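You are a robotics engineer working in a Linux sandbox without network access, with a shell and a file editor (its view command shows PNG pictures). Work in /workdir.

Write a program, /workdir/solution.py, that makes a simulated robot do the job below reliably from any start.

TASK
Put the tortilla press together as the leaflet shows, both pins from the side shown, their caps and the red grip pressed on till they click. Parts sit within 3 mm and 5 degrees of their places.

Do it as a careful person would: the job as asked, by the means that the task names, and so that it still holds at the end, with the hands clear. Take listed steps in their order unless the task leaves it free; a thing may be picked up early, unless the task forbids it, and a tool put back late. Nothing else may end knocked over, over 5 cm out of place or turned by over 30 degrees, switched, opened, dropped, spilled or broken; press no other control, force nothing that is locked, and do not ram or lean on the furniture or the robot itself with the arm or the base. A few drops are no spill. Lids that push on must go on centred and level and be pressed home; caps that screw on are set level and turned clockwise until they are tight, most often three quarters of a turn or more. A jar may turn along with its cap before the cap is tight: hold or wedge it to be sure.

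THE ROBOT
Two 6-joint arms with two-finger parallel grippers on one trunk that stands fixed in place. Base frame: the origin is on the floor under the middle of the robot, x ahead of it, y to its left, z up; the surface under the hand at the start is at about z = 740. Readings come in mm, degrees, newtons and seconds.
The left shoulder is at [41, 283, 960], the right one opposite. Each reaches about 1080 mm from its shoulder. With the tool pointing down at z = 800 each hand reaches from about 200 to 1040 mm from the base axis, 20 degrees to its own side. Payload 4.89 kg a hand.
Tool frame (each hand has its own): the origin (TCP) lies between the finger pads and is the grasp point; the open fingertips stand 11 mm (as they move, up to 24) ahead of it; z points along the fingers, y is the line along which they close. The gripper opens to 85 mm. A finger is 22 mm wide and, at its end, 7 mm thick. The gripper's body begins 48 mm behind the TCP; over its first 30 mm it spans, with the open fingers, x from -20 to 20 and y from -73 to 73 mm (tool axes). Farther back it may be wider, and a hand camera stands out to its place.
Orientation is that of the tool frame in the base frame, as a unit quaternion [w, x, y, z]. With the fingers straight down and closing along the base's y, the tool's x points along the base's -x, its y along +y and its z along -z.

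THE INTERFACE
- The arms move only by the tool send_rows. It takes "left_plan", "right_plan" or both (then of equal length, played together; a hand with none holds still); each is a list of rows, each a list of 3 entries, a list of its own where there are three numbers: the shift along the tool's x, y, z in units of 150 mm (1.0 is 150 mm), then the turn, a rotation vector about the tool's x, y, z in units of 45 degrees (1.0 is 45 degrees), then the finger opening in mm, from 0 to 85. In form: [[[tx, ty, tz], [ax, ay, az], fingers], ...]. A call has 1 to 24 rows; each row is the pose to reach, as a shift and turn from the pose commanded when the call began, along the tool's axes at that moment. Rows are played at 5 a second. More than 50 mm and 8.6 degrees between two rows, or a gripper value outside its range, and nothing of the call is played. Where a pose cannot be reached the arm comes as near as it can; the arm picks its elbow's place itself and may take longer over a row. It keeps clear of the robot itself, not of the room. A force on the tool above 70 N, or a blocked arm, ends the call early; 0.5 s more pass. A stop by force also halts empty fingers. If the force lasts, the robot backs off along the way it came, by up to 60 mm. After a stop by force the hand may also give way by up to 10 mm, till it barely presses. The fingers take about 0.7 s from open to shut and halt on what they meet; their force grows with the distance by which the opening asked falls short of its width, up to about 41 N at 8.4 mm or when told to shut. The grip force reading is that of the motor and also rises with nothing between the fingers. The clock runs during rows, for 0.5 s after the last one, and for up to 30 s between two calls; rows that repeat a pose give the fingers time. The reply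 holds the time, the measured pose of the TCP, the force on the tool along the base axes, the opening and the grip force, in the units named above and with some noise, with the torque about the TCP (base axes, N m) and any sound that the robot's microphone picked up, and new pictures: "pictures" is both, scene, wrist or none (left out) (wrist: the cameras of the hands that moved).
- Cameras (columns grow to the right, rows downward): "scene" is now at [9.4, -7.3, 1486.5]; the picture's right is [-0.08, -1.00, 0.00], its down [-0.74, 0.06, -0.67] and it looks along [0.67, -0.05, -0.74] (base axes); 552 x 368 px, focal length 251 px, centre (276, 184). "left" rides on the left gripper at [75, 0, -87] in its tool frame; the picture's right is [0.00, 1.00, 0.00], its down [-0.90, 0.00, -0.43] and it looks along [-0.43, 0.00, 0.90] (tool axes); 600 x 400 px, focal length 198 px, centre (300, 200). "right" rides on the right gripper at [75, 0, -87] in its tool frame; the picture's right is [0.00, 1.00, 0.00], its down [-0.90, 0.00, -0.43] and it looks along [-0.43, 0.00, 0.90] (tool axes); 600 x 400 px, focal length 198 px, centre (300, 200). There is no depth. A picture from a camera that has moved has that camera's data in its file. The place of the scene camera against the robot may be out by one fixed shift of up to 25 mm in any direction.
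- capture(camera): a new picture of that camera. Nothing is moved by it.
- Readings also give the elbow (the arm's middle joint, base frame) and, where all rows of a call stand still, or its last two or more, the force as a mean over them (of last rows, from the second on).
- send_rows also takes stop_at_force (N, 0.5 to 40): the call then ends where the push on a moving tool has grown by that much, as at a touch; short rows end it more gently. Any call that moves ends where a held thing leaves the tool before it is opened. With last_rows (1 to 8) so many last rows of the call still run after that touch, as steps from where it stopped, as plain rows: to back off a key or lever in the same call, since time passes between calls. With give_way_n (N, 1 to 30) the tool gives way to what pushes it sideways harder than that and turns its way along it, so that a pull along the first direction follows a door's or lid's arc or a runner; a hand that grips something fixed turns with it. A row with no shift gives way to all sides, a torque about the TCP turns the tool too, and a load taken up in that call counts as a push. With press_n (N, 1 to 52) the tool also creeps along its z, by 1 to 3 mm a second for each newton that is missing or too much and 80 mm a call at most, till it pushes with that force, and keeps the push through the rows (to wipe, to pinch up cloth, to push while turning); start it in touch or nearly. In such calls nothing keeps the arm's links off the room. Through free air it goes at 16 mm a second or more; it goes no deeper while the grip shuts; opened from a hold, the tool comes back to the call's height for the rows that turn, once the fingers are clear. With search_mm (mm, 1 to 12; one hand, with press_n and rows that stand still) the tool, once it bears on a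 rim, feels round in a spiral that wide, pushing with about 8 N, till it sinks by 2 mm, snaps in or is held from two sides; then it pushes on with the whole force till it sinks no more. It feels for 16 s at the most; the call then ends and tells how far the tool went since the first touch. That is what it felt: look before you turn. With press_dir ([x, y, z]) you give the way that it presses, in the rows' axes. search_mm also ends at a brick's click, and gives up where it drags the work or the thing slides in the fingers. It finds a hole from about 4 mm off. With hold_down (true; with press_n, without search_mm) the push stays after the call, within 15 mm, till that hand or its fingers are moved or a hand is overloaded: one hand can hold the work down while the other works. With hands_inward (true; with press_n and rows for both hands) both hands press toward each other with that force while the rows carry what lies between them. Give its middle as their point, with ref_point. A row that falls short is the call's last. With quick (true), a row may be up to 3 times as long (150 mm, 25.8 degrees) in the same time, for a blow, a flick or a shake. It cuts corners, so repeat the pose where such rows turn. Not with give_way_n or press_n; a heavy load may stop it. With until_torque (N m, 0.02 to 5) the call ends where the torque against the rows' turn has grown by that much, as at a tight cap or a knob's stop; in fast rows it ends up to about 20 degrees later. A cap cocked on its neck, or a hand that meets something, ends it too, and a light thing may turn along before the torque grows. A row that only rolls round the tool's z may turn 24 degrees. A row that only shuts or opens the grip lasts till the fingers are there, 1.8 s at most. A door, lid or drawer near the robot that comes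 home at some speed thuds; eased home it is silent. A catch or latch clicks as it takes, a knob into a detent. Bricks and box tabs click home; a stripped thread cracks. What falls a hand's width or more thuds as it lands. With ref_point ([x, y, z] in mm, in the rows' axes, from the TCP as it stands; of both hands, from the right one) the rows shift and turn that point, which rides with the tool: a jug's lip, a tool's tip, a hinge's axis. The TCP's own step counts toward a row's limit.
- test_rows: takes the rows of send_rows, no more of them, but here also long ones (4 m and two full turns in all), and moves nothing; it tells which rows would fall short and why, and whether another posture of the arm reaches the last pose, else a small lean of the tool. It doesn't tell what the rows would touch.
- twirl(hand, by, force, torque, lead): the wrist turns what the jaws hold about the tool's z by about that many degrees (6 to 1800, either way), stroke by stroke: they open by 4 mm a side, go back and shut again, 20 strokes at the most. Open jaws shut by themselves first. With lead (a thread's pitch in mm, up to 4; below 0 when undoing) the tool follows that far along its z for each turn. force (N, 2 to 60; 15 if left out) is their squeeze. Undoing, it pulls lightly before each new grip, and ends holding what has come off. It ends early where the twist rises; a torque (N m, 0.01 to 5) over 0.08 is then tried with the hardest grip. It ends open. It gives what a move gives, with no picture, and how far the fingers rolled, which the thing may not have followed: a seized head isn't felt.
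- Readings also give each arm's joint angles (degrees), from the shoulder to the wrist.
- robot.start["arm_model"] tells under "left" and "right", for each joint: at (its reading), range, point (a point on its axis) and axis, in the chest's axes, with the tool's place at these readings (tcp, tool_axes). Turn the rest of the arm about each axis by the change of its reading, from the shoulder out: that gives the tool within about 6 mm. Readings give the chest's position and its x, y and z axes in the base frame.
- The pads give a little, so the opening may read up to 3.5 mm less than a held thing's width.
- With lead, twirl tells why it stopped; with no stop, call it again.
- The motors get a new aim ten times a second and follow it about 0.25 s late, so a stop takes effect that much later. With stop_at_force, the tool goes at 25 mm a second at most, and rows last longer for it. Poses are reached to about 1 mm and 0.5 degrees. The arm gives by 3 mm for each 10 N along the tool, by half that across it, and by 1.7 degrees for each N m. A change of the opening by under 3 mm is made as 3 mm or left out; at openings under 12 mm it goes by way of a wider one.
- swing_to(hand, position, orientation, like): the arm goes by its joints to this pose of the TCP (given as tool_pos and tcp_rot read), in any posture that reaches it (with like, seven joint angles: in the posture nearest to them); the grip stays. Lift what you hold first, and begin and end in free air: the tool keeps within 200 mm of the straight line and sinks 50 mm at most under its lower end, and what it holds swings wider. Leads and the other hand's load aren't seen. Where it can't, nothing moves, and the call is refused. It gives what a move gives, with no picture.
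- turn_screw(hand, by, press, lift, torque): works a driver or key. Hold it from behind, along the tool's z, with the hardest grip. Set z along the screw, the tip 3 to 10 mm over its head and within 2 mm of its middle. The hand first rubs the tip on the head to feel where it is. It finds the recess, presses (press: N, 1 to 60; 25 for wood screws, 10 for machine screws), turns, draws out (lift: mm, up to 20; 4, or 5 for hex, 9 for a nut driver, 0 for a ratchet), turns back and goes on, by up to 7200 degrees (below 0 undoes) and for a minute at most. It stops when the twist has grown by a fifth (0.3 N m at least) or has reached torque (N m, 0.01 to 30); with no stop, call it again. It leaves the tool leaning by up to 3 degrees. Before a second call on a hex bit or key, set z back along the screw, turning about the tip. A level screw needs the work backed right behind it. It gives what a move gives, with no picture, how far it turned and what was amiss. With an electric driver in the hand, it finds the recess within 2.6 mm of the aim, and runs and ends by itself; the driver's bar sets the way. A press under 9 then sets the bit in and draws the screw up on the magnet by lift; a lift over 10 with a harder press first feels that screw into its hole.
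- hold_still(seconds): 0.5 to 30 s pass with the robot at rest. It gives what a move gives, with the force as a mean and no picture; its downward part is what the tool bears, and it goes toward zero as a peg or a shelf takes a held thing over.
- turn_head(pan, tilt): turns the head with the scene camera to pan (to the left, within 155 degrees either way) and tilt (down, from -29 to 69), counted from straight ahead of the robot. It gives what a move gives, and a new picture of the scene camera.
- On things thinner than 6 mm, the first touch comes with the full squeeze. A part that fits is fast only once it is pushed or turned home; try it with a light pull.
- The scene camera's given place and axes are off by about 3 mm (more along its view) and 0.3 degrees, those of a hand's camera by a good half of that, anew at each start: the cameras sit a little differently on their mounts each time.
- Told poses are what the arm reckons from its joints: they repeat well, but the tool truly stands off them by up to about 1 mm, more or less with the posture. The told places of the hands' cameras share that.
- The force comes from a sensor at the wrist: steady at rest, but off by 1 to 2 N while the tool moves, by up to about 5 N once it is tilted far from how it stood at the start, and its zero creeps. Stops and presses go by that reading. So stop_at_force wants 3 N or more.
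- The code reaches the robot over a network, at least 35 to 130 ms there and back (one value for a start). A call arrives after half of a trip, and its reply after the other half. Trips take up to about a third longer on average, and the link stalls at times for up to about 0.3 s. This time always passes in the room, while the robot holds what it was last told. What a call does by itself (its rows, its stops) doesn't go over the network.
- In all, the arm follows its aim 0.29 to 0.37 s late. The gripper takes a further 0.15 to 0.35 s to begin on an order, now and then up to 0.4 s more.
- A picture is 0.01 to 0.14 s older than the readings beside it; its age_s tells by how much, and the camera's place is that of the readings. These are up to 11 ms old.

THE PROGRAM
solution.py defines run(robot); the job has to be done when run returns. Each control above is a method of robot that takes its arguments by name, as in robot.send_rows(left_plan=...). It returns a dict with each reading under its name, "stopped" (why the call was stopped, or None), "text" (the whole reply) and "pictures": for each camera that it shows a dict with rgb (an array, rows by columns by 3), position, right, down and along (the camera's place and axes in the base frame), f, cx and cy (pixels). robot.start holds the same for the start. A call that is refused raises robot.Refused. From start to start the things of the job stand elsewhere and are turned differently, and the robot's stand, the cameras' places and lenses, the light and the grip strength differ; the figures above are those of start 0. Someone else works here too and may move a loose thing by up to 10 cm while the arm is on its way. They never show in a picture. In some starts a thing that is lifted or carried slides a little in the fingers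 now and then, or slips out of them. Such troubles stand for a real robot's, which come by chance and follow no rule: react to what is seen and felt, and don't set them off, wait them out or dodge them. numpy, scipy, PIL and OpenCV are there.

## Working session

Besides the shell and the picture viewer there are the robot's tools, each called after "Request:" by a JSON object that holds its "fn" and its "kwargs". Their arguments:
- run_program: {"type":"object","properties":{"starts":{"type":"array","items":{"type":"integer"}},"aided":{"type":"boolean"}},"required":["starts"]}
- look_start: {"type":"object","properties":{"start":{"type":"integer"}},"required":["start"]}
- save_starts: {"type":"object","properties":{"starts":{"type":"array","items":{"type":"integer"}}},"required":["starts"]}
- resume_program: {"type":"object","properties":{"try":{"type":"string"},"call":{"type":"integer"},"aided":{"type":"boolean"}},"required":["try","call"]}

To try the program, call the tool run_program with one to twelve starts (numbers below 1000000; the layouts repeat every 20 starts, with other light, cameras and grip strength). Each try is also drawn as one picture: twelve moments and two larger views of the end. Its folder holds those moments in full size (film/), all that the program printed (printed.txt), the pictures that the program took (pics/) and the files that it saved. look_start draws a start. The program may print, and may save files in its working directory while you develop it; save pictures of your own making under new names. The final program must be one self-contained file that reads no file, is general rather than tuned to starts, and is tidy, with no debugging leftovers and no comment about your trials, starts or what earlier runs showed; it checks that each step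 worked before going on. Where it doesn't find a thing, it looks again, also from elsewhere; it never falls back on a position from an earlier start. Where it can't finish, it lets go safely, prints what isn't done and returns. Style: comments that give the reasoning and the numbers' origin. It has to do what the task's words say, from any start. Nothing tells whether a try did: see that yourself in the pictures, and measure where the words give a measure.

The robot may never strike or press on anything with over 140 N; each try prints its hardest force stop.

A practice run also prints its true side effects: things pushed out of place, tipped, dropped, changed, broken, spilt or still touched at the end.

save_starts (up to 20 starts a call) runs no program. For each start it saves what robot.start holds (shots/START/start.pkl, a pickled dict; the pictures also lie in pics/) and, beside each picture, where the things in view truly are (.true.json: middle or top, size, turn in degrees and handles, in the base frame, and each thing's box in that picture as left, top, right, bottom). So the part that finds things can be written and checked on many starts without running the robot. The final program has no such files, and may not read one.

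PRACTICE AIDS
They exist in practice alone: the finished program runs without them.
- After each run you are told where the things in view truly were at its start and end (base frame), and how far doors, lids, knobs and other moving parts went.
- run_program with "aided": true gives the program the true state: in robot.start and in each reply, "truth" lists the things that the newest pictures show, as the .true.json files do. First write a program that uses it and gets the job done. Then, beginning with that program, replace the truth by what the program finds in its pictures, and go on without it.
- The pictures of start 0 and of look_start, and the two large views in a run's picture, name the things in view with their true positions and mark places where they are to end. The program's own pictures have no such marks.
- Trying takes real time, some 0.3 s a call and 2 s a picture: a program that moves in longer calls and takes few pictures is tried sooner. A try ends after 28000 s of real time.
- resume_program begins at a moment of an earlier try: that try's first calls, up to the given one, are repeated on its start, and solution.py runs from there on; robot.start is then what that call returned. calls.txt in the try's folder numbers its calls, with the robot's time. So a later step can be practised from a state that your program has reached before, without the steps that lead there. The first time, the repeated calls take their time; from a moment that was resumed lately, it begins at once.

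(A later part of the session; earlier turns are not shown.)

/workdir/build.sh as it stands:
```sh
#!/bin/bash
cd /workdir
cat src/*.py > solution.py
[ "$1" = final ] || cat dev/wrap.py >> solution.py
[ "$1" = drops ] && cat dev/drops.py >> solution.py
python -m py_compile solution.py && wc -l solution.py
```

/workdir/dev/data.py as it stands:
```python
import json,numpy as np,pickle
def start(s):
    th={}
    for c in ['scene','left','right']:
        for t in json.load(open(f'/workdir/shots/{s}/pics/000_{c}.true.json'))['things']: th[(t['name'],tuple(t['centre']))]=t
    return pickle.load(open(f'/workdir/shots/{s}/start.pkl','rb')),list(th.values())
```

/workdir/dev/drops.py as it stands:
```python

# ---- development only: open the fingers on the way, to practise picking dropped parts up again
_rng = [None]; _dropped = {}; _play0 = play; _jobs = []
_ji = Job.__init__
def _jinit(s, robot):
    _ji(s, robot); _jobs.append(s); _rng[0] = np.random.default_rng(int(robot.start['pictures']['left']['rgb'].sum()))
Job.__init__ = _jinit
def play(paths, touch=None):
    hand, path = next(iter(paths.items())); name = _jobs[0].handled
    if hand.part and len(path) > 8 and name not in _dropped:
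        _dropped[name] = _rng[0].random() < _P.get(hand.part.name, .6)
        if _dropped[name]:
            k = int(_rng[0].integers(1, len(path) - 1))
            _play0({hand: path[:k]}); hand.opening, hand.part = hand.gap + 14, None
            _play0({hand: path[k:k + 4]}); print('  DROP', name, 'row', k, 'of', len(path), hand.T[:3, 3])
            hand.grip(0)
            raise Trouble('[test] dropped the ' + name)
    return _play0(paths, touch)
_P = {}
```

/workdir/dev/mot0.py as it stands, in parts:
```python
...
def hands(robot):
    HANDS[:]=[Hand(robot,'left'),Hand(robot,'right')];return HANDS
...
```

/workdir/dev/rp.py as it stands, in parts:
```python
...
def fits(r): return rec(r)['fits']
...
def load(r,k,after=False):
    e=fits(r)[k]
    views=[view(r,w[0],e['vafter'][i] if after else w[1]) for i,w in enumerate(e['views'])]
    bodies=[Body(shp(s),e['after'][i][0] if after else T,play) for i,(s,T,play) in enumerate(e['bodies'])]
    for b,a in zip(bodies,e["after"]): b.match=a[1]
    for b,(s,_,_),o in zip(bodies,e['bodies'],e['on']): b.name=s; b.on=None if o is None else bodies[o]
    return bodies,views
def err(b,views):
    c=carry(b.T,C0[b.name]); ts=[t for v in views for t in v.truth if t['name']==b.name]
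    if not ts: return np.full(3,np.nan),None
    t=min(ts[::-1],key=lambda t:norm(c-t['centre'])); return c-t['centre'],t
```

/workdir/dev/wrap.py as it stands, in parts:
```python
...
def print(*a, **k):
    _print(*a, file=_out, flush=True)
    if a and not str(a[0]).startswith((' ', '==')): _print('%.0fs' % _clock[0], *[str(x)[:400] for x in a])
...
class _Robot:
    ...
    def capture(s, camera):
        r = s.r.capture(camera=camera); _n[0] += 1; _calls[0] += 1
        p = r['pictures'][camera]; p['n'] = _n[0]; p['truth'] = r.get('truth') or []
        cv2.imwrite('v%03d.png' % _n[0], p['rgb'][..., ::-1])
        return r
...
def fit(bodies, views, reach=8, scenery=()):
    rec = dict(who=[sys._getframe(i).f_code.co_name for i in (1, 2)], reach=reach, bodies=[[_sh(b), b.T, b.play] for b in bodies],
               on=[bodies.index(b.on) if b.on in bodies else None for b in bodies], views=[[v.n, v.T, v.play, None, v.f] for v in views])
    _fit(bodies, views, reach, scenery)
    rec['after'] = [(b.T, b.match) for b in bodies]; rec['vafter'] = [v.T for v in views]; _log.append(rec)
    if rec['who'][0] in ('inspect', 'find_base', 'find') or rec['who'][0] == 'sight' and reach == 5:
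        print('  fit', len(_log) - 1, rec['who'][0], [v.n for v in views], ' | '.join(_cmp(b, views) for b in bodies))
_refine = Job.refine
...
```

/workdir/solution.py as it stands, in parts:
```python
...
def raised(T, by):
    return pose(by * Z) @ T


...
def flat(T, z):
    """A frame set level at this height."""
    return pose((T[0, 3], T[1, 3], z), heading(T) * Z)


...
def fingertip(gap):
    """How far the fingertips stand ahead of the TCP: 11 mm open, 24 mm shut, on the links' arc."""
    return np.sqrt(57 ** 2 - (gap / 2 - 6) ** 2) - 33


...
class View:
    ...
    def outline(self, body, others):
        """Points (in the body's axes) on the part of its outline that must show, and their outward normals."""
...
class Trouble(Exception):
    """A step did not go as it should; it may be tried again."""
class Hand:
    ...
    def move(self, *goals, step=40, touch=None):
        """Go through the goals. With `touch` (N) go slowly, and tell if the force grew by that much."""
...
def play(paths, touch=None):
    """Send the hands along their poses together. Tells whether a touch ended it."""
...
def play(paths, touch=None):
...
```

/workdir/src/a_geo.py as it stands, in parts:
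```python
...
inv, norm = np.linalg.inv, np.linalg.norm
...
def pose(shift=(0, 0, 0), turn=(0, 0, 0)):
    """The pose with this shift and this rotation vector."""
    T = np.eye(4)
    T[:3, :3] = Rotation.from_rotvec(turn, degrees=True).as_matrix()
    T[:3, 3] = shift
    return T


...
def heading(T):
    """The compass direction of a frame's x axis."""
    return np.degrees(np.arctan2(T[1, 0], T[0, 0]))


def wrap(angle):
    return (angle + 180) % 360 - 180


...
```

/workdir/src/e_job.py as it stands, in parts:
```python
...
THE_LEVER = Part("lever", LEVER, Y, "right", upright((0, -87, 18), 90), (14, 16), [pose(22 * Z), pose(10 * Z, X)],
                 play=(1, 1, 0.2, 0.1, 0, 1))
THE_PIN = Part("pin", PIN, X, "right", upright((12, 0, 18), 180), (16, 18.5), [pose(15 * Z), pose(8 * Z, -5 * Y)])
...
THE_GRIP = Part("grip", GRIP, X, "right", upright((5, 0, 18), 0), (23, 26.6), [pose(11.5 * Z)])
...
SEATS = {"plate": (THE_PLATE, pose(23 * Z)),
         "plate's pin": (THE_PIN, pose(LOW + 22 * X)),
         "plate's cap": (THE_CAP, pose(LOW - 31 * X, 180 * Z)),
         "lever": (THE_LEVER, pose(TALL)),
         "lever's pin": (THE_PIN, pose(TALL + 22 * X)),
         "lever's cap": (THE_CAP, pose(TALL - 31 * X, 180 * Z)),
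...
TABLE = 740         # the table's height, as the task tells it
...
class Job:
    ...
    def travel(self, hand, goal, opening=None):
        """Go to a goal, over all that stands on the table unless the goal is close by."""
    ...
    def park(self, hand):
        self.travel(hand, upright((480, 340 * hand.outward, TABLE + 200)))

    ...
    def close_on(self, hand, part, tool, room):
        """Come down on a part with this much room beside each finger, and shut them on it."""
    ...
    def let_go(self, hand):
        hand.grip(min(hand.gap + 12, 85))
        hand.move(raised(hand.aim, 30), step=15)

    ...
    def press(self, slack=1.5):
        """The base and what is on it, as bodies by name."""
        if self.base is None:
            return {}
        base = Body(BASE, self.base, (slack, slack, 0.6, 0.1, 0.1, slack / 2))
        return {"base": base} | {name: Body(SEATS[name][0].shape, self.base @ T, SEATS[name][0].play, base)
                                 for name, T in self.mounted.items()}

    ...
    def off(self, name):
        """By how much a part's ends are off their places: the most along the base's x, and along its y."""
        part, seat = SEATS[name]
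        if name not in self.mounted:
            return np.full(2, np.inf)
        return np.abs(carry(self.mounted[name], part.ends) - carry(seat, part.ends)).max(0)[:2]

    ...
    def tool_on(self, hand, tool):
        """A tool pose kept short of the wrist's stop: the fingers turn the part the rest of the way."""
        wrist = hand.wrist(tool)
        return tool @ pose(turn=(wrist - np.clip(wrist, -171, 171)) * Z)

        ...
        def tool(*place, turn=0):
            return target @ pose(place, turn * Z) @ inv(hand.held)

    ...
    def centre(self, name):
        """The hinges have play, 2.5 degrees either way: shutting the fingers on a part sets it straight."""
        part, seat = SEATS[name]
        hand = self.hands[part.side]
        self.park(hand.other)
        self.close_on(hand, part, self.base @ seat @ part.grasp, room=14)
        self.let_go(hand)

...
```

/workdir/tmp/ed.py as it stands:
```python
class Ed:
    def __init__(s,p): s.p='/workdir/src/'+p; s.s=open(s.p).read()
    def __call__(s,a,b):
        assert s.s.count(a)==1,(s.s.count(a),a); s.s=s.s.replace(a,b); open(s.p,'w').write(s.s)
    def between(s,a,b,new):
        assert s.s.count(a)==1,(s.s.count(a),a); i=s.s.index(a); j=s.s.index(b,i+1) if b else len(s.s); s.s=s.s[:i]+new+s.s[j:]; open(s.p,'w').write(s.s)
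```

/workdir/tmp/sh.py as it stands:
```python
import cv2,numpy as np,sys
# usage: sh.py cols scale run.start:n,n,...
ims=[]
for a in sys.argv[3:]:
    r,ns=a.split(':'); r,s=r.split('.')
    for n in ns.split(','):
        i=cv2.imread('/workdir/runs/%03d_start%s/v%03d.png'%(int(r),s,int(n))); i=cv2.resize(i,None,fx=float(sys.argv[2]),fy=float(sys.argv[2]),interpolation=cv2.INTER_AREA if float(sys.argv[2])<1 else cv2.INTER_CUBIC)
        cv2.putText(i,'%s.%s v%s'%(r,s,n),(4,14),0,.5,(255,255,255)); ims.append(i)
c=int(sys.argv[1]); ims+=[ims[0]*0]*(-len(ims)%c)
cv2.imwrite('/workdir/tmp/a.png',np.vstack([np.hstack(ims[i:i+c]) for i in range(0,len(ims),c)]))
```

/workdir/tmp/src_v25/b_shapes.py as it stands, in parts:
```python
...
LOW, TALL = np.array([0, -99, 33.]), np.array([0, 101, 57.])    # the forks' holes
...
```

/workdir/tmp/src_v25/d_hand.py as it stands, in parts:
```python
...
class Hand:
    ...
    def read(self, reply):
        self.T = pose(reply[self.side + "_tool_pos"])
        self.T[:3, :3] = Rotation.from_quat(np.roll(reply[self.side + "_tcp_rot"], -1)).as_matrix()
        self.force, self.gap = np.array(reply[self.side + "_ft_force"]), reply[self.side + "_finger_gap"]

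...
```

```bash
cd /workdir && grep -A60 -m1 "dropped the lever" runs/027_start80/log.txt | grep -v recognise | cut -c1-170 | sed -n 12,34p; grep -B6 -A3 "did not get" runs/027_start80/log.txt | cut -c1-330
```

```text
  slid [ 4.7  0.1  2.8  0.   1.  -0.1] gap 16.0
   781s #367 play r [554.2  -5.  816.1] F [-0.5 -0.1 -1.5] gap 16.0 TOUCH 
  fit 2120 inspect [104, 105] base 0.53 e [ 1.3  0.1 -0.9] -0.3 t0 | plate 0.95 e [ 1.8 -0.2 -0.4] -0.1 t0 | pin 0.71 e [ 0.6 -0.7 -0.9] -96.8 t90 | cap 0.65 e [ 0.5 -0.3
  off plate [1.3 0.5] plate's pin [0.1 0.8] plate's cap [0.3 0.3] lever [1.2 0.3]
== ('slide_on', "lever's pin") 793s #374 cpu 151
  refine 2337 [107, 106] pin 0.82 e [ 2.  -1.   0.5] 85.9 t95 [56 24 19 16 12] slant 5
  refine 2428 [107, 106, 108] pin 0.74 e [ 1.5 -1.2  0.2] 85.9 t95 [39 16 74 20 73] slant 5
  fit 2435 find [108] pin 0.78 e [ 0.4 -1.2  0.3] 86.3 t95
   826s #383 play r [ 649.  -279.6  778. ] F [-0.6  0.3  0.9] gap 34.7 TOUCH 
Looking again: the fingers missed the pin.
   831s #387 play r [ 649.2 -279.3  851.4] F [ 0.  -0.4 -0.6] gap 0.0 stopped in row 3 (right hand): the held thing left the tool; the commanded pose is now the measured 
  fit 2436 inspect [115, 116] base 0.54 e [ 1.5  0.1 -1. ] -0.3 t0 | plate 0.95 e [ 1.9 -0.2 -0.5] -0.1 t0 | pin 0.72 e [ 0.7 -0.7 -1. ] -97.0 t90 | cap 0.65 e [ 0.6 -0.4
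  fit 2437 inspect [115, 116] base 0.54 e [ 1.5  0.1 -1. ] -0.3 t0 | plate 0.95 e [ 1.9 -0.2 -0.5] -0.1 t0 | pin 0.72 e [ 0.7 -0.7 -1. ] -97.0 t90 | cap 0.65 e [ 0.6 -0.4
  fit 2438 inspect [115, 116] base 0.54 e [ 1.5  0.1 -1. ] -0.3 t0 | plate 0.95 e [ 1.9 -0.2 -0.5] -0.1 t0 | pin 0.72 e [ 0.7 -0.7 -1. ] -97.0 t90 | cap 0.65 e [ 0.6 -0.4
  off plate [1.5 0.4] plate's pin [0.3 0.7] plate's cap [0.3 0.4] lever [1.  0.5]
== ('slide_on', "lever's pin") 859s #405 cpu 171
  refine 2659 [118, 117] pin 0.74 e [ 1.3 -0.9  0.6] 86.9 t95 [65 65 62 21 14] slant 5
  refine 2750 [118, 117, 119] pin 0.76 e [ 0.8 -1.2  0.6] 87.4 t95 [59 15 76 28 77] slant 5
  fit 2757 find [119] pin 0.86 e [ 0.5 -1.2  0.7] 87.3 t95
   892s #414 play r [ 650.7 -279.4  778. ] F [-0.1 -0.1 -0.3] gap 34.7 TOUCH 
Looking again: the fingers missed the pin.
   898s #418 play r [ 650.1 -279.2  844. ] F [-0.1 -0.3 -0.4] gap 0.0 stopped in row 3 (right hand): the held thing left the tool; the commanded pose is now the measured 
  fit 2758 inspect [126, 127] base 0.55 e [ 1.3 -0.1 -0.9] -0.3 t0 | plate 0.94 e [ 1.7 -0.5 -0.5] 0.3 t0 | pin 0.69 e [ 0.4 -0.9 -0.9] -97.0 t90 | cap 0.63 e [ 0.4 -0.4 
  fit 3722 inspect [173, 174] base 0.53 e [ 1.8 -0.2 -0.9] -0.1 t0 | plate 0.95 e [ 1.9  0.3 -0.5] 0.0 t0 | pin 0.68 e [ 1.5  0.2 -0.9] -107.2 t90 | cap 0.73 e [ 0.9 -0.6 -0.9] 91.4 t90 | lever 0.74 e [ 1.3 -0.  -0.9] 180.0 t90 | pin 0.00 e [204.3  -2.2  23.1] -107.1 t90
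   1221s #586 play r [737.3 113.1 796.8] F [0.  0.1 0.8] gap 66.4  
  fit 3723 inspect [175, 176] base 0.52 e [ 2.4 -0.1 -0.9] -0.1 t0 | plate 0.94 e [ 1.4  0.4 -0.5] 0.1 t0 | pin 0.70 e [1.2 0.  0.1] -94.3 t90 | cap 0.71 e [ 1.4 -0.6  0.1] 90.4 t90 | lever 0.75 e [ 1.1  0.2 -1. ] 179.9 t90 | pin 0.00 e [201.4   9.8  24.1] -94.1 t90
  fit 3724 inspect [175, 176] base 0.52 e [ 2.4 -0.1 -0.9] -0.1 t0 | plate 0.94 e [ 1.4  0.4 -0.5] 0.1 t0 | pin 0.70 e [1.2 0.  0.1] -94.3 t90 | cap 0.71 e [ 1.4 -0.6  0.1] 90.4 t90 | lever 0.74 e [ 1.1  0.2 -0.9] 179.9 t90 | pin 0.00 e [202.1  -5.2  24.1] -94.1 t90
  fit 3725 inspect [175, 176] base 0.52 e [ 2.4 -0.1 -0.9] -0.1 t0 | plate 0.94 e [ 1.3  0.4 -0.5] 0.1 t0 | pin 0.69 e [1.2 0.  0. ] -94.4 t90 | cap 0.71 e [ 1.4 -0.6  0.1] 90.4 t90 | lever 0.74 e [ 1.1  0.2 -1. ] 179.9 t90 | pin 0.00 e [202.9 -20.1  24.1] -94.1 t90
   1239s #597 play r [773.  122.6 945.2] F [0.1 0.3 0. ] gap 85.1  ['right hand out of reach, approached as far as the arm can: row 3 (row 3: joint 3 at its end (1 is at the shoulder); short by 18.0 mm and 0.0 degrees)']
Looking again: the right hand did not get where it should.
  fit 3726 inspect [183, 184] base 0.55 e [ 2.1 -0.3 -0.9] -0.1 t0 | plate 0.95 e [ 1.2  0.4 -0.5] 0.1 t0 | pin 0.70 e [ 1.  -0.1  0. ] -94.2 t90 | cap 0.75 e [ 1.2 -0.7  0. ] 90.3 t90 | lever 0.73 e [ 1.   0.1 -1. ] 180.0 t90 | pin 0.00 e [201.2   9.7  24.1] -94.1 t90
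  fit 3727 inspect [183, 184] base 0.55 e [ 2.1 -0.3 -0.9] -0.1 t0 | plate 0.95 e [ 1.2  0.4 -0.5] 0.1 t0 | pin 0.70 e [ 1.  -0.1  0. ] -94.2 t90 | cap 0.75 e [ 1.2 -0.7  0. ] 90.3 t90 | lever 0.73 e [ 1.   0.1 -1. ] 180.0 t90 | pin 0.00 e [201.9  -5.3  24.1] -94.1 t90
  fit 3728 inspect [183, 184] base 0.55 e [ 2.1 -0.3 -0.9] -0.1 t0 | plate 0.95 e [ 1.2  0.4 -0.5] 0.1 t0 | pin 0.70 e [ 1.  -0.1  0. ] -94.2 t90 | cap 0.75 e [ 1.2 -0.7  0. ] 90.3 t90 | lever 0.73 e [ 1.   0.1 -1. ] 180.0 t90 | pin 0.00 e [202.6 -20.2  24.1] -94.1 t90
```

```bash
cd /workdir && python tmp/sh.py 3 1 27.80:106,107,108; grep -n "missed the pin" -B8 runs/027_start80/log.txt | head -12 | cut -c1-200; grep -h "DROP" runs/027_start80/log.txt; grep -h "slipped" -B1 runs/0{19,26,27}*/log.txt | grep -v Looking | grep -v '^--' | cut -c1-120
```

```text
61-  recognise [45] 1.09 pin 0.00 e [ 3.  -0.4  0.5] 86.3 t95
62-  recognise [47] 0.96 pin 0.00 e [ 1.8 -0.5  0. ] 169.8 t90
63-  recognise [48, 49] 0.00 
64-  recognise [51, 50] 1.32 pin 0.00 e [ 1.4 -0.1  0.4] 87.6 t95
65-  refine 644 [51, 50] pin 0.86 e [ 1.3 -0.2  0.8] 87.7 t95 [72 73 71 16 10] slant 5
66-  refine 735 [51, 50, 52] pin 0.80 e [ 0.7 -0.7  0.8] 87.4 t95 [54 17 80 25 84] slant 5
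67-  fit 742 find [52] pin 0.87 e [ 0.1 -0.7  0.8] 87.4 t95
68-   335s #168 play r [ 647.2 -279.8  778. ] F [-0.3  0.2  0.1] gap 34.7 TOUCH 
69:Looking again: the fingers missed the pin.
--
156-== ('slide_on', "lever's pin") 793s #374 cpu 151
157-  recognise [92] 0.86 pin 0.00 e [108.5  -7.2   0.5] 90.7 t94
  DROP plate row 2 of 18 [678.9 174.4 854.9]
  DROP plate's pin row 3 of 15 [ 643.6 -217.6  854.5]
  DROP plate's cap row 17 of 19 [442.5  47.7 789.4]
  DROP lever row 4 of 42 [ 589.1 -254.7  854.9]
   480s #245 travel r [ 561.3 -255.9  854.7] F [ 0.1  0.3 -0.5] gap 0.0 stopped in row 4 (right hand): the held thing le
   453s #227 travel r [526.5 -87.1 855.2] F [ 0.1 -0.4  0.4] gap 0.0 stopped in row 21 (right hand): the held thing left
   283s #146 travel r [ 796.5 -199.4  854.7] F [0.  0.3 0.2] gap 0.0 stopped in row 7 (right hand): the held thing left 
   493s #255 travel r [ 491.8 -188.3  855. ] F [ 0.  -0.8 -0.7] gap 0.0 stopped in row 11 (right hand): the held thing l
   652s #334 travel r [ 562.1 -234.1  855.1] F [ 0.8 -1.4 -0.1] gap 0.0 stopped in row 4 (right hand): the held thing le
   363s #188 play r [ 657.4 -260.   855. ] F [ 0.7 -0.2 -0.4] gap 0.0 stopped in row 5 (right hand): the held thing left
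   1004s #502 play r [ 531.7 -189.2  855.5] F [-0.9 -0.9  0.1] gap 0.0 stopped in row 6 (right hand): the held thing lef
   214s #123 play l [612.9 214.9 855.2] F [ 0.1  0.5 -0.5] gap 0.0 stopped in row 4 (left hand): the held thing left the
```

View /workdir/tmp/a.png

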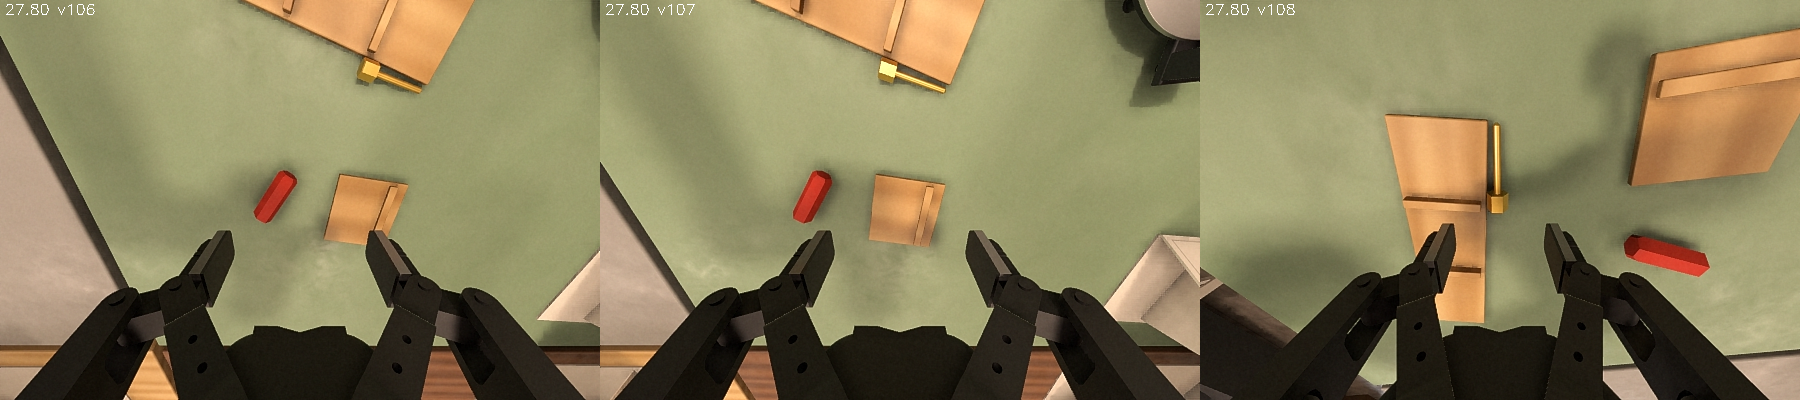

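```bash
cd /workdir && grep -h "work place" runs/0{19,24,26,27}*/log.txt | awk '{print $3,$4}' | sort | uniq -c | sort -k2 | awk '{printf "%s%s,%s ", $1, $2,$3}'; echo; grep -A4 -m1 "grip lies too near" runs/027_start83/log.txt | cut -c1-150; cat > tmp/multi.py <<'EOF'
exec(open('/workdir/dev/vt.py').read()); exec(open('/workdir/dev/rp.py').read())
import time
for a in sys.argv[2:]:
    r,k=a.split(':'); k=int(k)
    for turn in (0,4,-4,8,-8):
        bodies,views=load(r,k); B=bodies[0].T; M=B@pose(TALL,turn*Z)@pose(-TALL)@inv(B)
        for b in bodies:
            b.T=M@b.T
            if b.name=='press lever': b.play=(1,1,.2,.1,0,float(sys.argv[1]))
        t=time.time(); fit(bodies,views,14)
        print(a,'%2d'%turn,'sum %.2f'%sum(b.match for b in bodies),' | '.join('%s %.2f %.1f'%(b.name.split()[1],b.match,norm(err(b,views)[0][:2]))+(' %.1f'%wrap(heading(b.T)-err(b,views)[1]['yaw']) if b.name[:5]=='press' else '') for b in bodies),'%.1fs'%(time.time()-t))
EOF
python tmp/multi.py 1 27.73:2346 27.76:2887; python tmp/multi.py 3 27.73:2346 27.76:2887
```

```text
3[,475 1[,490 1[460.,-60. 1[460.,-75. 1[460.,30. 1[460.,45. 6[475,-30 6[475,-45 1[475,-60 1[475,-75 2[475,-90 2[475,105 1[475,45 2[490,-15 1[490,-75 1[490.,-15. 1[490.,30. 1[505,-60 2[505,0 1[505,15 3[505,30 1[505,75 1[505.,-60. 1[505.,15. 2[505.,30. 1[505.,75. 2[520,-30 2[520,0 3[520,30 1[520.,30. 5[535,-15 19[535,0 1[535,105 3[535,30 1[535,60 2[535.,0. 2[535.,30. 1[550,105 1[565,60 1[580,-90 2[610,105 1[625,105 12[640,-75 1[640,105 1[640,30 1[640,60 
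Looking again: the grip lies too near the press.
  work place [610 105 740] from [632.2  26.2 740. ] -90.4819859589365
  fit 2673 inspect [143, 144] base 0.51 e [ 1.2  0.4 -0.7] 0.5 t0 | plate 0.94 e [ 0.9  0.  -0.2] 0.1 t0 | pin 0.78 e [0.4 0.6 0.4] -79.8 t90 | cap 0.
  fit 2674 inspect [143, 144] base 0.51 e [ 1.2  0.4 -0.7] 0.5 t0 | plate 0.94 e [ 0.9  0.  -0.1] 0.1 t0 | pin 0.78 e [0.4 0.6 0.4] -79.8 t90 | cap 0.
  fit 2675 inspect [143, 144] base 0.51 e [ 1.2  0.4 -0.7] 0.4 t0 | plate 0.92 e [ 0.9  0.1 -0.2] -0.1 t0 | pin 0.75 e [0.4 0.6 0.4] -79.8 t90 | cap 0
27.73:2346  0 sum 3.39 base 0.35 3.1 1.3 | plate 0.93 1.2 2.2 | pin 0.27 4.9 | cap 0.07 4.5 | lever 0.83 1.3 -0.3 | pin 0.93 1.5 0.5s
27.73:2346  4 sum 3.13 base 0.31 4.6 2.4 | plate 0.93 1.3 3.3 | pin 0.06 8.4 | cap 0.06 12.2 | lever 0.83 1.3 -0.3 | pin 0.93 1.6 0.5s
27.73:2346 -4 sum 4.47 base 0.50 2.3 0.5 | plate 0.92 1.3 1.0 | pin 0.82 0.9 | cap 0.47 1.6 | lever 0.82 1.4 -0.3 | pin 0.93 1.7 0.5s
27.73:2346  8 sum 3.31 base 0.35 3.3 1.6 | plate 0.88 1.2 3.2 | pin 0.30 5.8 | cap 0.02 5.8 | lever 0.82 1.3 -0.2 | pin 0.93 1.4 0.5s
27.73:2346 -8 sum 4.41 base 0.49 1.8 -0.0 | plate 0.91 1.4 -0.7 | pin 0.74 1.1 | cap 0.99 0.9 | lever 0.38 5.6 -4.0 | pin 0.90 1.7 0.5s
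27.76:2887  0 sum 3.11 base 0.32 3.9 2.7 | plate 0.91 0.5 3.6 | pin 0.17 8.7 | cap 0.08 13.2 | lever 0.72 0.7 -0.0 | pin 0.91 0.8 | cap 0.00 59.7 0.6s
27.76:2887  4 sum 3.17 base 0.34 2.8 2.1 | plate 0.90 0.3 3.3 | pin 0.24 6.4 | cap 0.08 6.7 | lever 0.71 0.6 0.0 | pin 0.90 0.7 | cap 0.00 59.8 0.6s
27.76:2887 -4 sum 3.09 base 0.33 3.7 2.6 | plate 0.91 0.4 3.2 | pin 0.24 8.4 | cap 0.01 12.1 | lever 0.70 0.7 -0.1 | pin 0.91 0.8 | cap 0.00 59.8 0.5s
27.76:2887  8 sum 2.96 base 0.28 3.4 2.4 | plate 0.88 0.6 4.3 | pin 0.16 7.7 | cap 0.12 8.0 | lever 0.61 1.0 0.4 | pin 0.91 0.5 | cap 0.00 59.5 0.5s
27.76:2887 -8 sum 4.06 base 0.48 0.3 0.3 | plate 0.89 0.9 -1.3 | pin 0.59 0.3 | cap 0.84 0.3 | lever 0.35 6.6 -4.5 | pin 0.91 1.2 | cap 0.00 60.5 0.5s
27.73:2346  0 sum 3.61 base 0.37 2.4 0.8 | plate 0.92 1.1 1.7 | pin 0.32 3.0 | cap 0.24 3.0 | lever 0.82 1.2 -0.3 | pin 0.93 1.5 0.5s
27.73:2346  4 sum 3.90 base 0.43 2.1 0.6 | plate 0.88 1.1 2.0 | pin 0.41 2.3 | cap 0.44 1.7 | lever 0.81 1.2 -0.3 | pin 0.93 1.4 0.5s
27.73:2346 -4 sum 4.92 base 0.52 2.0 0.1 | plate 0.90 1.3 0.8 | pin 0.82 1.0 | cap 0.93 0.9 | lever 0.82 1.4 -0.3 | pin 0.93 1.7 0.5s
27.73:2346  8 sum 4.16 base 0.47 2.0 0.4 | plate 0.91 1.2 1.0 | pin 0.47 1.9 | cap 0.58 0.8 | lever 0.80 1.3 -0.1 | pin 0.93 1.5 0.5s
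27.73:2346 -8 sum 4.43 base 0.49 1.8 -0.1 | plate 0.91 1.4 -0.7 | pin 0.74 1.1 | cap 0.99 0.9 | lever 0.39 5.3 -3.8 | pin 0.90 1.7 0.5s
27.76:2887  0 sum 3.24 base 0.38 1.1 1.0 | plate 0.92 0.1 1.7 | pin 0.31 2.9 | cap 0.01 2.3 | lever 0.71 0.7 0.1 | pin 0.91 1.1 | cap 0.01 60.2 0.5s
27.76:2887  4 sum 3.10 base 0.39 1.7 1.4 | plate 0.84 0.3 3.4 | pin 0.29 4.3 | cap 0.05 3.7 | lever 0.62 1.1 0.4 | pin 0.92 0.9 | cap 0.00 60.0 0.5s
27.76:2887 -4 sum 3.18 base 0.37 1.0 1.0 | plate 0.91 0.2 2.1 | pin 0.28 2.7 | cap 0.00 2.1 | lever 0.70 0.6 -0.1 | pin 0.91 1.2 | cap 0.01 60.2 0.5s
27.76:2887  8 sum 2.53 base 0.42 1.5 1.4 | plate 0.83 0.1 2.8 | pin 0.06 3.9 | cap 0.02 3.3 | lever 0.28 6.7 4.4 | pin 0.92 0.8 | cap 0.00 59.8 0.5s
27.76:2887 -8 sum 4.06 base 0.48 0.3 0.3 | plate 0.89 0.9 -1.3 | pin 0.59 0.3 | cap 0.84 0.3 | lever 0.35 6.6 -4.5 | pin 0.91 1.2 | cap 0.00 60.5 0.5s
```

```bash
cd /workdir && cp -r src tmp/src_v27 && python - <<'EOF'
exec(open('/workdir/tmp/ed.py').read())
e=Ed('e_job.py')
e('''                 play=(1, 1, 0.2, 0.1, 0, 1))''','''                 play=(1, 1, 0.2, 0.1, 0, 2))''')
e.between('''        name, fits = self.handled, []''','''    def off(self, name):''','''        name, fits = self.handled, []
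        # A pin or the grip may have been left part way on. And when the press has been dragged by the lever,
        # what is not on the lever lags behind by up to 6 degrees, round the tall fork.
        outs = (0, 15, 30) if name and SEATS[name][0] in (THE_PIN, THE_GRIP) else (0,)
        for lag, out in itertools.product((0, 3, -3, 6, -6), outs):
            if name and name not in self.fast:
                self.mounted[name] = SEATS[name][1] @ pose(out * X)
            bodies = self.press(slack=8)
            for lagging in bodies.keys() & {"base", "plate", "plate's pin", "plate's cap"}:
                bodies[lagging].T = self.base @ pose(TALL, lag * Z) @ pose(-TALL) @ inv(self.base) @ bodies[lagging].T
            fit(list(bodies.values()), [copy.copy(view) for view in views], 14)
            fits.append(bodies)
            if all(body.match > 0.6 for body in bodies.values() if body.on):
                break
        bodies = max(fits, key=lambda f: sum(body.match for body in f.values()))
        base = bodies.pop("base")
        if base.match < 0.3:
            self.base = None
            raise Trouble("the base is not where it was")
        self.base = flat(base.T, TABLE)
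        for name, body in bodies.items():
            # The base's bare disc passes for up to half of the plate's outline.
            if body.match > (0.6 if name == "plate" else 0.3):
                self.mounted[name] = flat(inv(base.T) @ body.T, SEATS[name][1][2, 3])
            elif name not in self.fast:
                del self.mounted[name]

''')
e('''range(475, 641, 15)''','''range(475, 596, 15)''')
e('''abs(turn) < 6:''','''abs(turn) < 8:''')
e('''        self.close_on(hand, part, self.tool_on(hand, T @ grasp), room)
        hand.part''','''        tool = self.tool_on(hand, T @ grasp)
        try:
            self.close_on(hand, part, tool, room)
        except Trouble:
            if part in self.lost:
                self.shove(hand, tool, part.widths[1] + 2 * room)
            raise
        hand.part''')
e('''    def hand_over(self, giver):''','''    def shove(self, hand, tool, opening):
        """If a finger lands on something beside a part, spread the fingers: that one drags it 20 mm aside."""
        self.let_go(hand)
        self.travel(hand, tool @ pose(-30 * Z), opening)
        if hand.move(tool, touch=5):
            pressing = raised(hand.aim, -2)     # some 6 N
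            for hand.opening in opening + np.arange(8, 41, 8):
                play({hand: [raised(pressing, fingertip(hand.opening) - fingertip(opening))] * 4})

    def hand_over(self, giver):''')
e('''            hand.move(tool(way + 5, 0, 0), step=8)
        if part is THE_PIN:''','''            hand.move(tool(way + 5, 0, 0), step=8)
        # The pin is shown to the watching hand aslant and clear of the fork, so that any sag shows.
        place, turn = ((way + 30, 0, 10), 50) if part is THE_PIN else ((way + 16, 0, 0), 0)
        self.travel(hand, tool(*place, turn=turn))
        if part is THE_PIN:''')
e('''        watching = hand.other.aim
        # The pin is shown to the watching hand aslant and clear of the fork, so that any sag shows.
        place, turn = ((way + 30, 0, 10), 50) if part is THE_PIN else ((way + 16, 0, 0), 0)
        self.travel(hand, tool(*place, turn=turn))
''','''        watching = hand.other.aim
''')
e.between('''    def centre(self, name):''','''        for leaf in ("plate", "lever"):''','''    def centre(self, name):
        """The hinges have play, 2.5 degrees either way: shutting the fingers on a part sets it straight."""
        part, seat = SEATS[name]
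        hand, grasp = self.hands[part.side], part.grasp
        if name == "plate" and "lever" in self.mounted:
            # The fingers stop on the lever, 2 mm short of the rib; that matters least far from the plate's eye.
            part, grasp = THE_LEVER, pose(45 * Y) @ grasp
        self.park(hand.other)
        self.close_on(hand, part, self.base @ seat @ grasp, room=14)
        self.let_go(hand)

    def next_step(self):
        """The first thing in the leaflet's order that the last inspection found wanting."""
        def crooked(name, limit=1.5):
            # Half the task's 3 mm at first; then more, so that a bias of the pictures can't hold the job up.
            return self.off(name)[0] > limit + 0.5 * self.tries[self.centre, name]

''')
e('''crooked(leaf, leaf):''','''crooked(leaf):''')
e('''        if crooked("lever", "grip"):
            return self.centre, "grip"
        return None''','''        if crooked("plate", 2.5):
            return self.centre, "plate"
        return (self.centre, "grip") if crooked("grip") else None''')
EOF
sed -i "s/print('  fit', len(_log) - 1, rec\['who'\]\[0\]/print('  fit', len(_log) - 1, rec['who'][0]/" dev/wrap.py
cat dev/resume.py; ./build.sh final;  awk 'length>120{print FILENAME": "FNR": "length}' solution.py; grep -n "fast" src/e_job.py
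```

```text
# ---- development only: take up a try in which the first _DONE parts are on and the next was dropped
_ji2 = Job.__init__
def _jinit2(s, robot):
    p = robot.start['pictures']
    for side in ('left', 'right'):
        p[side] = robot.capture(camera=side)['pictures'][side]
    _ji2(s, robot); names = list(SEATS)
    s.mounted = {n: SEATS[n][1] for n in names[:_DONE]}; s.fast = set(names[:3 * (_DONE // 3)]); s.placed = True
    s.tries[names[_DONE]] = 1
    for h in s.hands.values(): s.park(h)
Job.__init__ = _jinit2
1157 solution.py
73:        self.fast = set()       # the names of the parts that a click has fastened
277:            if name and name not in self.fast:
296:            elif name not in self.fast:
585:        self.fast |= set(itertools.takewhile(lambda n: n != name, SEATS)) | {name}
606:            if cap not in self.fast:
619:        if "grip" not in self.fast:
658:    undone = [name for name in SEATS if name not in job.fast or name != "lever" and job.off(name).max() > 3]
```

```bash
cd /workdir && python - <<'EOF'
exec(open('/workdir/tmp/ed.py').read())
e=Ed('e_job.py')
e('''            if name and name not in self.fast:''','''            if name:''')
e('''            for hand.opening in opening + np.arange(8, 41, 8):
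                play({hand: [raised(pressing, fingertip(hand.opening) - fingertip(opening))] * 4})''','''            for _ in range(5):
                hand.opening += 8
                play({hand: [raised(pressing, fingertip(hand.opening) - fingertip(opening))] * 4})''')
EOF
for s in 73:"cap lies too near" 76:"cap lies too near" 83:"grip lies too near"; do grep -B40 -m1 "${s#*:}" runs/027_start${s%%:*}/log.txt | grep "^==" | tail -1; done; sed -n 372,376p runs/027_start80/calls.txt | cut -c1-150
cat > dev/resume.py <<'EOF'

# ---- development only: take up a try in which the first parts are on and the next was dropped
_ji2 = Job.__init__
def _jinit2(s, robot):
    p = robot.start['pictures']; clock = robot.start['clock']; done = _DONE[min(_DONE, key=lambda t: abs(t - clock))]
    for side in ('left', 'right'):
        p[side] = robot.capture(camera=side)['pictures'][side]
    _ji2(s, robot); names = list(SEATS)
    s.mounted = {n: SEATS[n][1] for n in names[:done]}; s.fast = set(names[:3 * (done // 3)]); s.placed = True
    s.tries[names[done]] = 1
    for h in s.hands.values(): s.park(h)
Job.__init__ = _jinit2
EOF
```

```text
== ('slide_on', "lever's cap") 846s #406 cpu 158
== ('slide_on', "lever's cap") 1064s #502 cpu 158
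== ('slide_on', 'grip') 1096s #538 cpu 158
372 791.2 s capture
373 793.2 s send_rows
374 793.3 s capture
375 794.8 s send_rows
376 807.8 s send_rows
```

```bash
cd /workdir && ./build.sh && cat dev/resume.py >> solution.py && echo "_DONE = {846: 5, 1064: 5, 1096: 6, 793: 4, 1477: 6}" >> solution.py
```

```text
1257 solution.py
```

Request:
{"fn": "resume_program", "kwargs": {"try": "027_start73", "call": 406, "aided": true}}

```text
start 73: the program ran to its end; ended at 1616 s after 397 calls; force stops 0; side effects: none; picture: runs/028_start73/film.png
truly, at the start (base frame, mm): press base middle [757.0, -91.0, 774.0], turned -81.0 degrees; press plate middle [769.0, 170.0, 753.0], turned 39.0 degrees; press lever middle [541.0, -308.0, 762.0], turned -9.0 degrees; hinge pin middle [816.0, -265.0, 755.0], turned -102.0 degrees; hinge pin middle [865.0, -275.0, 755.0], turned -102.0 degrees; lever grip middle [694.0, -368.0, 752.0], turned -160.0 degrees; pin cap middle [717.0, 333.0, 748.0], turned 59.0 degrees; pin cap middle [816.0, 332.0, 748.0], turned 56.0 degrees; narrow drying board middle [540.0, -315.0, 747.0], turned -99.0 degrees; pin rest middle [841.0, -270.0, 746.0], turned -102.0 degrees
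truly, at the end (base frame, mm): press base middle [593.0, 32.0, 774.0], turned -84.0 degrees; press plate middle [579.0, 30.0, 776.0], turned -84.0 degrees; press lever middle [592.0, 32.0, 797.0], turned -84.0 degrees; hinge pin middle [494.0, 19.0, 772.0], turned -1.0 degrees; hinge pin middle [693.0, 39.0, 797.0], turned -174.0 degrees; lever grip middle [494.0, 23.0, 797.0], turned -67.0 degrees; pin cap middle [490.0, 52.0, 773.0], turned 5.0 degrees; pin cap middle [690.0, 73.0, 797.0], turned 5.0 degrees; narrow drying board middle [539.0, -315.0, 747.0], turned -99.0 degrees; pin rest middle [844.0, -269.0, 746.0], turned -102.0 degrees
906s Looking again: the cap lies too near the press.
1315s Looking again: the lever may lie under the press.
1616s Not done: lever's pin.
```

Request:
{"fn": "resume_program", "kwargs": {"try": "027_start80", "call": 374, "aided": true}}

```text
start 80: the program ran to its end; ended at 1767 s after 457 calls; force stops 0; side effects: none; picture: runs/029_start80/film.png
truly, at the start (base frame, mm): press base middle [723.0, -45.0, 774.0], turned -83.0 degrees; press plate middle [723.0, 216.0, 753.0], turned 17.0 degrees; press lever middle [581.0, -316.0, 762.0], turned -19.0 degrees; hinge pin middle [788.0, -255.0, 755.0], turned -99.0 degrees; hinge pin middle [838.0, -263.0, 755.0], turned -99.0 degrees; lever grip middle [785.0, -377.0, 752.0], turned 147.0 degrees; pin cap middle [548.0, 320.0, 748.0], turned 114.0 degrees; pin cap middle [773.0, 411.0, 748.0], turned 65.0 degrees; narrow drying board middle [579.0, -323.0, 747.0], turned -109.0 degrees; instruction leaflet middle [961.0, 313.0, 873.0], turned -95.0 degrees; pin rest middle [813.0, -259.0, 746.0], turned -99.0 degrees
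truly, at the end (base frame, mm): press base middle [538.0, 90.0, 774.0], turned -83.0 degrees; press plate middle [524.0, 88.0, 776.0], turned -83.0 degrees; press lever middle [536.0, 90.0, 797.0], turned 97.0 degrees; hinge pin middle [638.0, 99.0, 797.0], turned -174.0 degrees; hinge pin middle [439.0, 76.0, 773.0], turned 10.0 degrees; lever grip middle [439.0, 79.0, 797.0], turned 37.0 degrees; pin cap middle [435.0, 109.0, 773.0], turned 6.0 degrees; pin cap middle [634.0, 132.0, 797.0], turned -173.0 degrees; narrow drying board middle [570.0, -319.0, 747.0], turned -106.0 degrees; pin rest middle [814.0, -259.0, 746.0], turned -99.0 degrees
890s Looking again: the fingers missed the pin.
1047s Looking again: the cap lies too near the press.
1460s Looking again: the lever may lie under the press.
1767s Not done: lever's pin.
```

Request:
{"fn": "resume_program", "kwargs": {"try": "027_start83", "call": 538, "aided": true}}

```text
start 83: the program ran to its end; ended at 1401 s after 160 calls; force stops 0; side effects: none; picture: runs/030_start83/film.png
truly, at the start (base frame, mm): press base middle [812.0, -115.0, 774.0], turned -95.0 degrees; press plate middle [666.0, 180.0, 753.0], turned -29.0 degrees; press lever middle [567.0, -363.0, 762.0], turned 19.0 degrees; hinge pin middle [834.0, -279.0, 755.0], turned -121.0 degrees; hinge pin middle [877.0, -305.0, 755.0], turned -121.0 degrees; lever grip middle [734.0, -368.0, 752.0], turned -180.0 degrees; pin cap middle [732.0, 375.0, 748.0], turned 58.0 degrees; pin cap middle [782.0, 371.0, 748.0], turned 124.0 degrees; narrow drying board middle [569.0, -370.0, 747.0], turned -71.0 degrees; pin rest middle [855.0, -292.0, 746.0], turned -121.0 degrees; instruction leaflet middle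 [917.0, 310.0, 873.0], turned -91.0 degrees
truly, at the end (base frame, mm): press base middle [539.0, 51.0, 774.0], turned -86.0 degrees; press plate middle [526.0, 50.0, 776.0], turned -86.0 degrees; press lever middle [537.0, 58.0, 797.0], turned -90.0 degrees; hinge pin middle [639.0, 56.0, 797.0], turned 179.0 degrees; hinge pin middle [440.0, 41.0, 772.0], turned -173.0 degrees; lever grip middle [439.0, 57.0, 797.0], turned -90.0 degrees; pin cap middle [638.0, 89.0, 797.0], turned 4.0 degrees; pin cap middle [438.0, 74.0, 772.0], turned -175.0 degrees; narrow drying board middle [569.0, -370.0, 747.0], turned -71.0 degrees; pin rest middle [855.0, -292.0, 746.0], turned -121.0 degrees; instruction leaflet middle [917.0, 310.0, 873.0], turned -91.0 degrees
1150s Looking again: the grip lies too near the press.
1401s Not done: grip.
```

Request:
{"fn": "resume_program", "kwargs": {"try": "027_start76", "call": 502, "aided": true}}

```text
start 76: the program ran to its end; ended at 1732 s after 319 calls; force stops 0; side effects: none; picture: runs/031_start76/film.png
truly, at the start (base frame, mm): press base middle [689.0, -76.0, 774.0], turned 91.0 degrees; press plate middle [688.0, 155.0, 753.0], turned 101.0 degrees; press lever middle [457.0, -237.0, 762.0], turned -29.0 degrees; hinge pin middle [636.0, -266.0, 755.0], turned -66.0 degrees; hinge pin middle [682.0, -246.0, 755.0], turned -66.0 degrees; lever grip middle [594.0, -469.0, 752.0], turned -165.0 degrees; pin cap middle [659.0, 292.0, 748.0], turned 129.0 degrees; pin cap middle [539.0, 241.0, 748.0], turned 114.0 degrees; pin rest middle [659.0, -256.0, 746.0], turned -66.0 degrees; narrow drying board middle [453.0, -244.0, 747.0], turned -119.0 degrees
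truly, at the end (base frame, mm): press base middle [565.0, 73.0, 774.0], turned -82.0 degrees; press plate middle [551.0, 70.0, 776.0], turned -82.0 degrees; press lever middle [563.0, 72.0, 797.0], turned -83.0 degrees; hinge pin middle [466.0, 57.0, 773.0], turned 2.0 degrees; hinge pin middle [665.0, 83.0, 797.0], turned 7.0 degrees; lever grip middle [594.0, -469.0, 752.0], turned -165.0 degrees; pin cap middle [661.0, 116.0, 797.0], turned -172.0 degrees; narrow drying board middle [453.0, -244.0, 747.0], turned -119.0 degrees; pin rest middle [659.0, -256.0, 746.0], turned -66.0 degrees
1120s Looking again: the cap lies too near the press.
1509s Looking again: the lever may lie under the press.
1732s Not done: lever's pin, grip.
```

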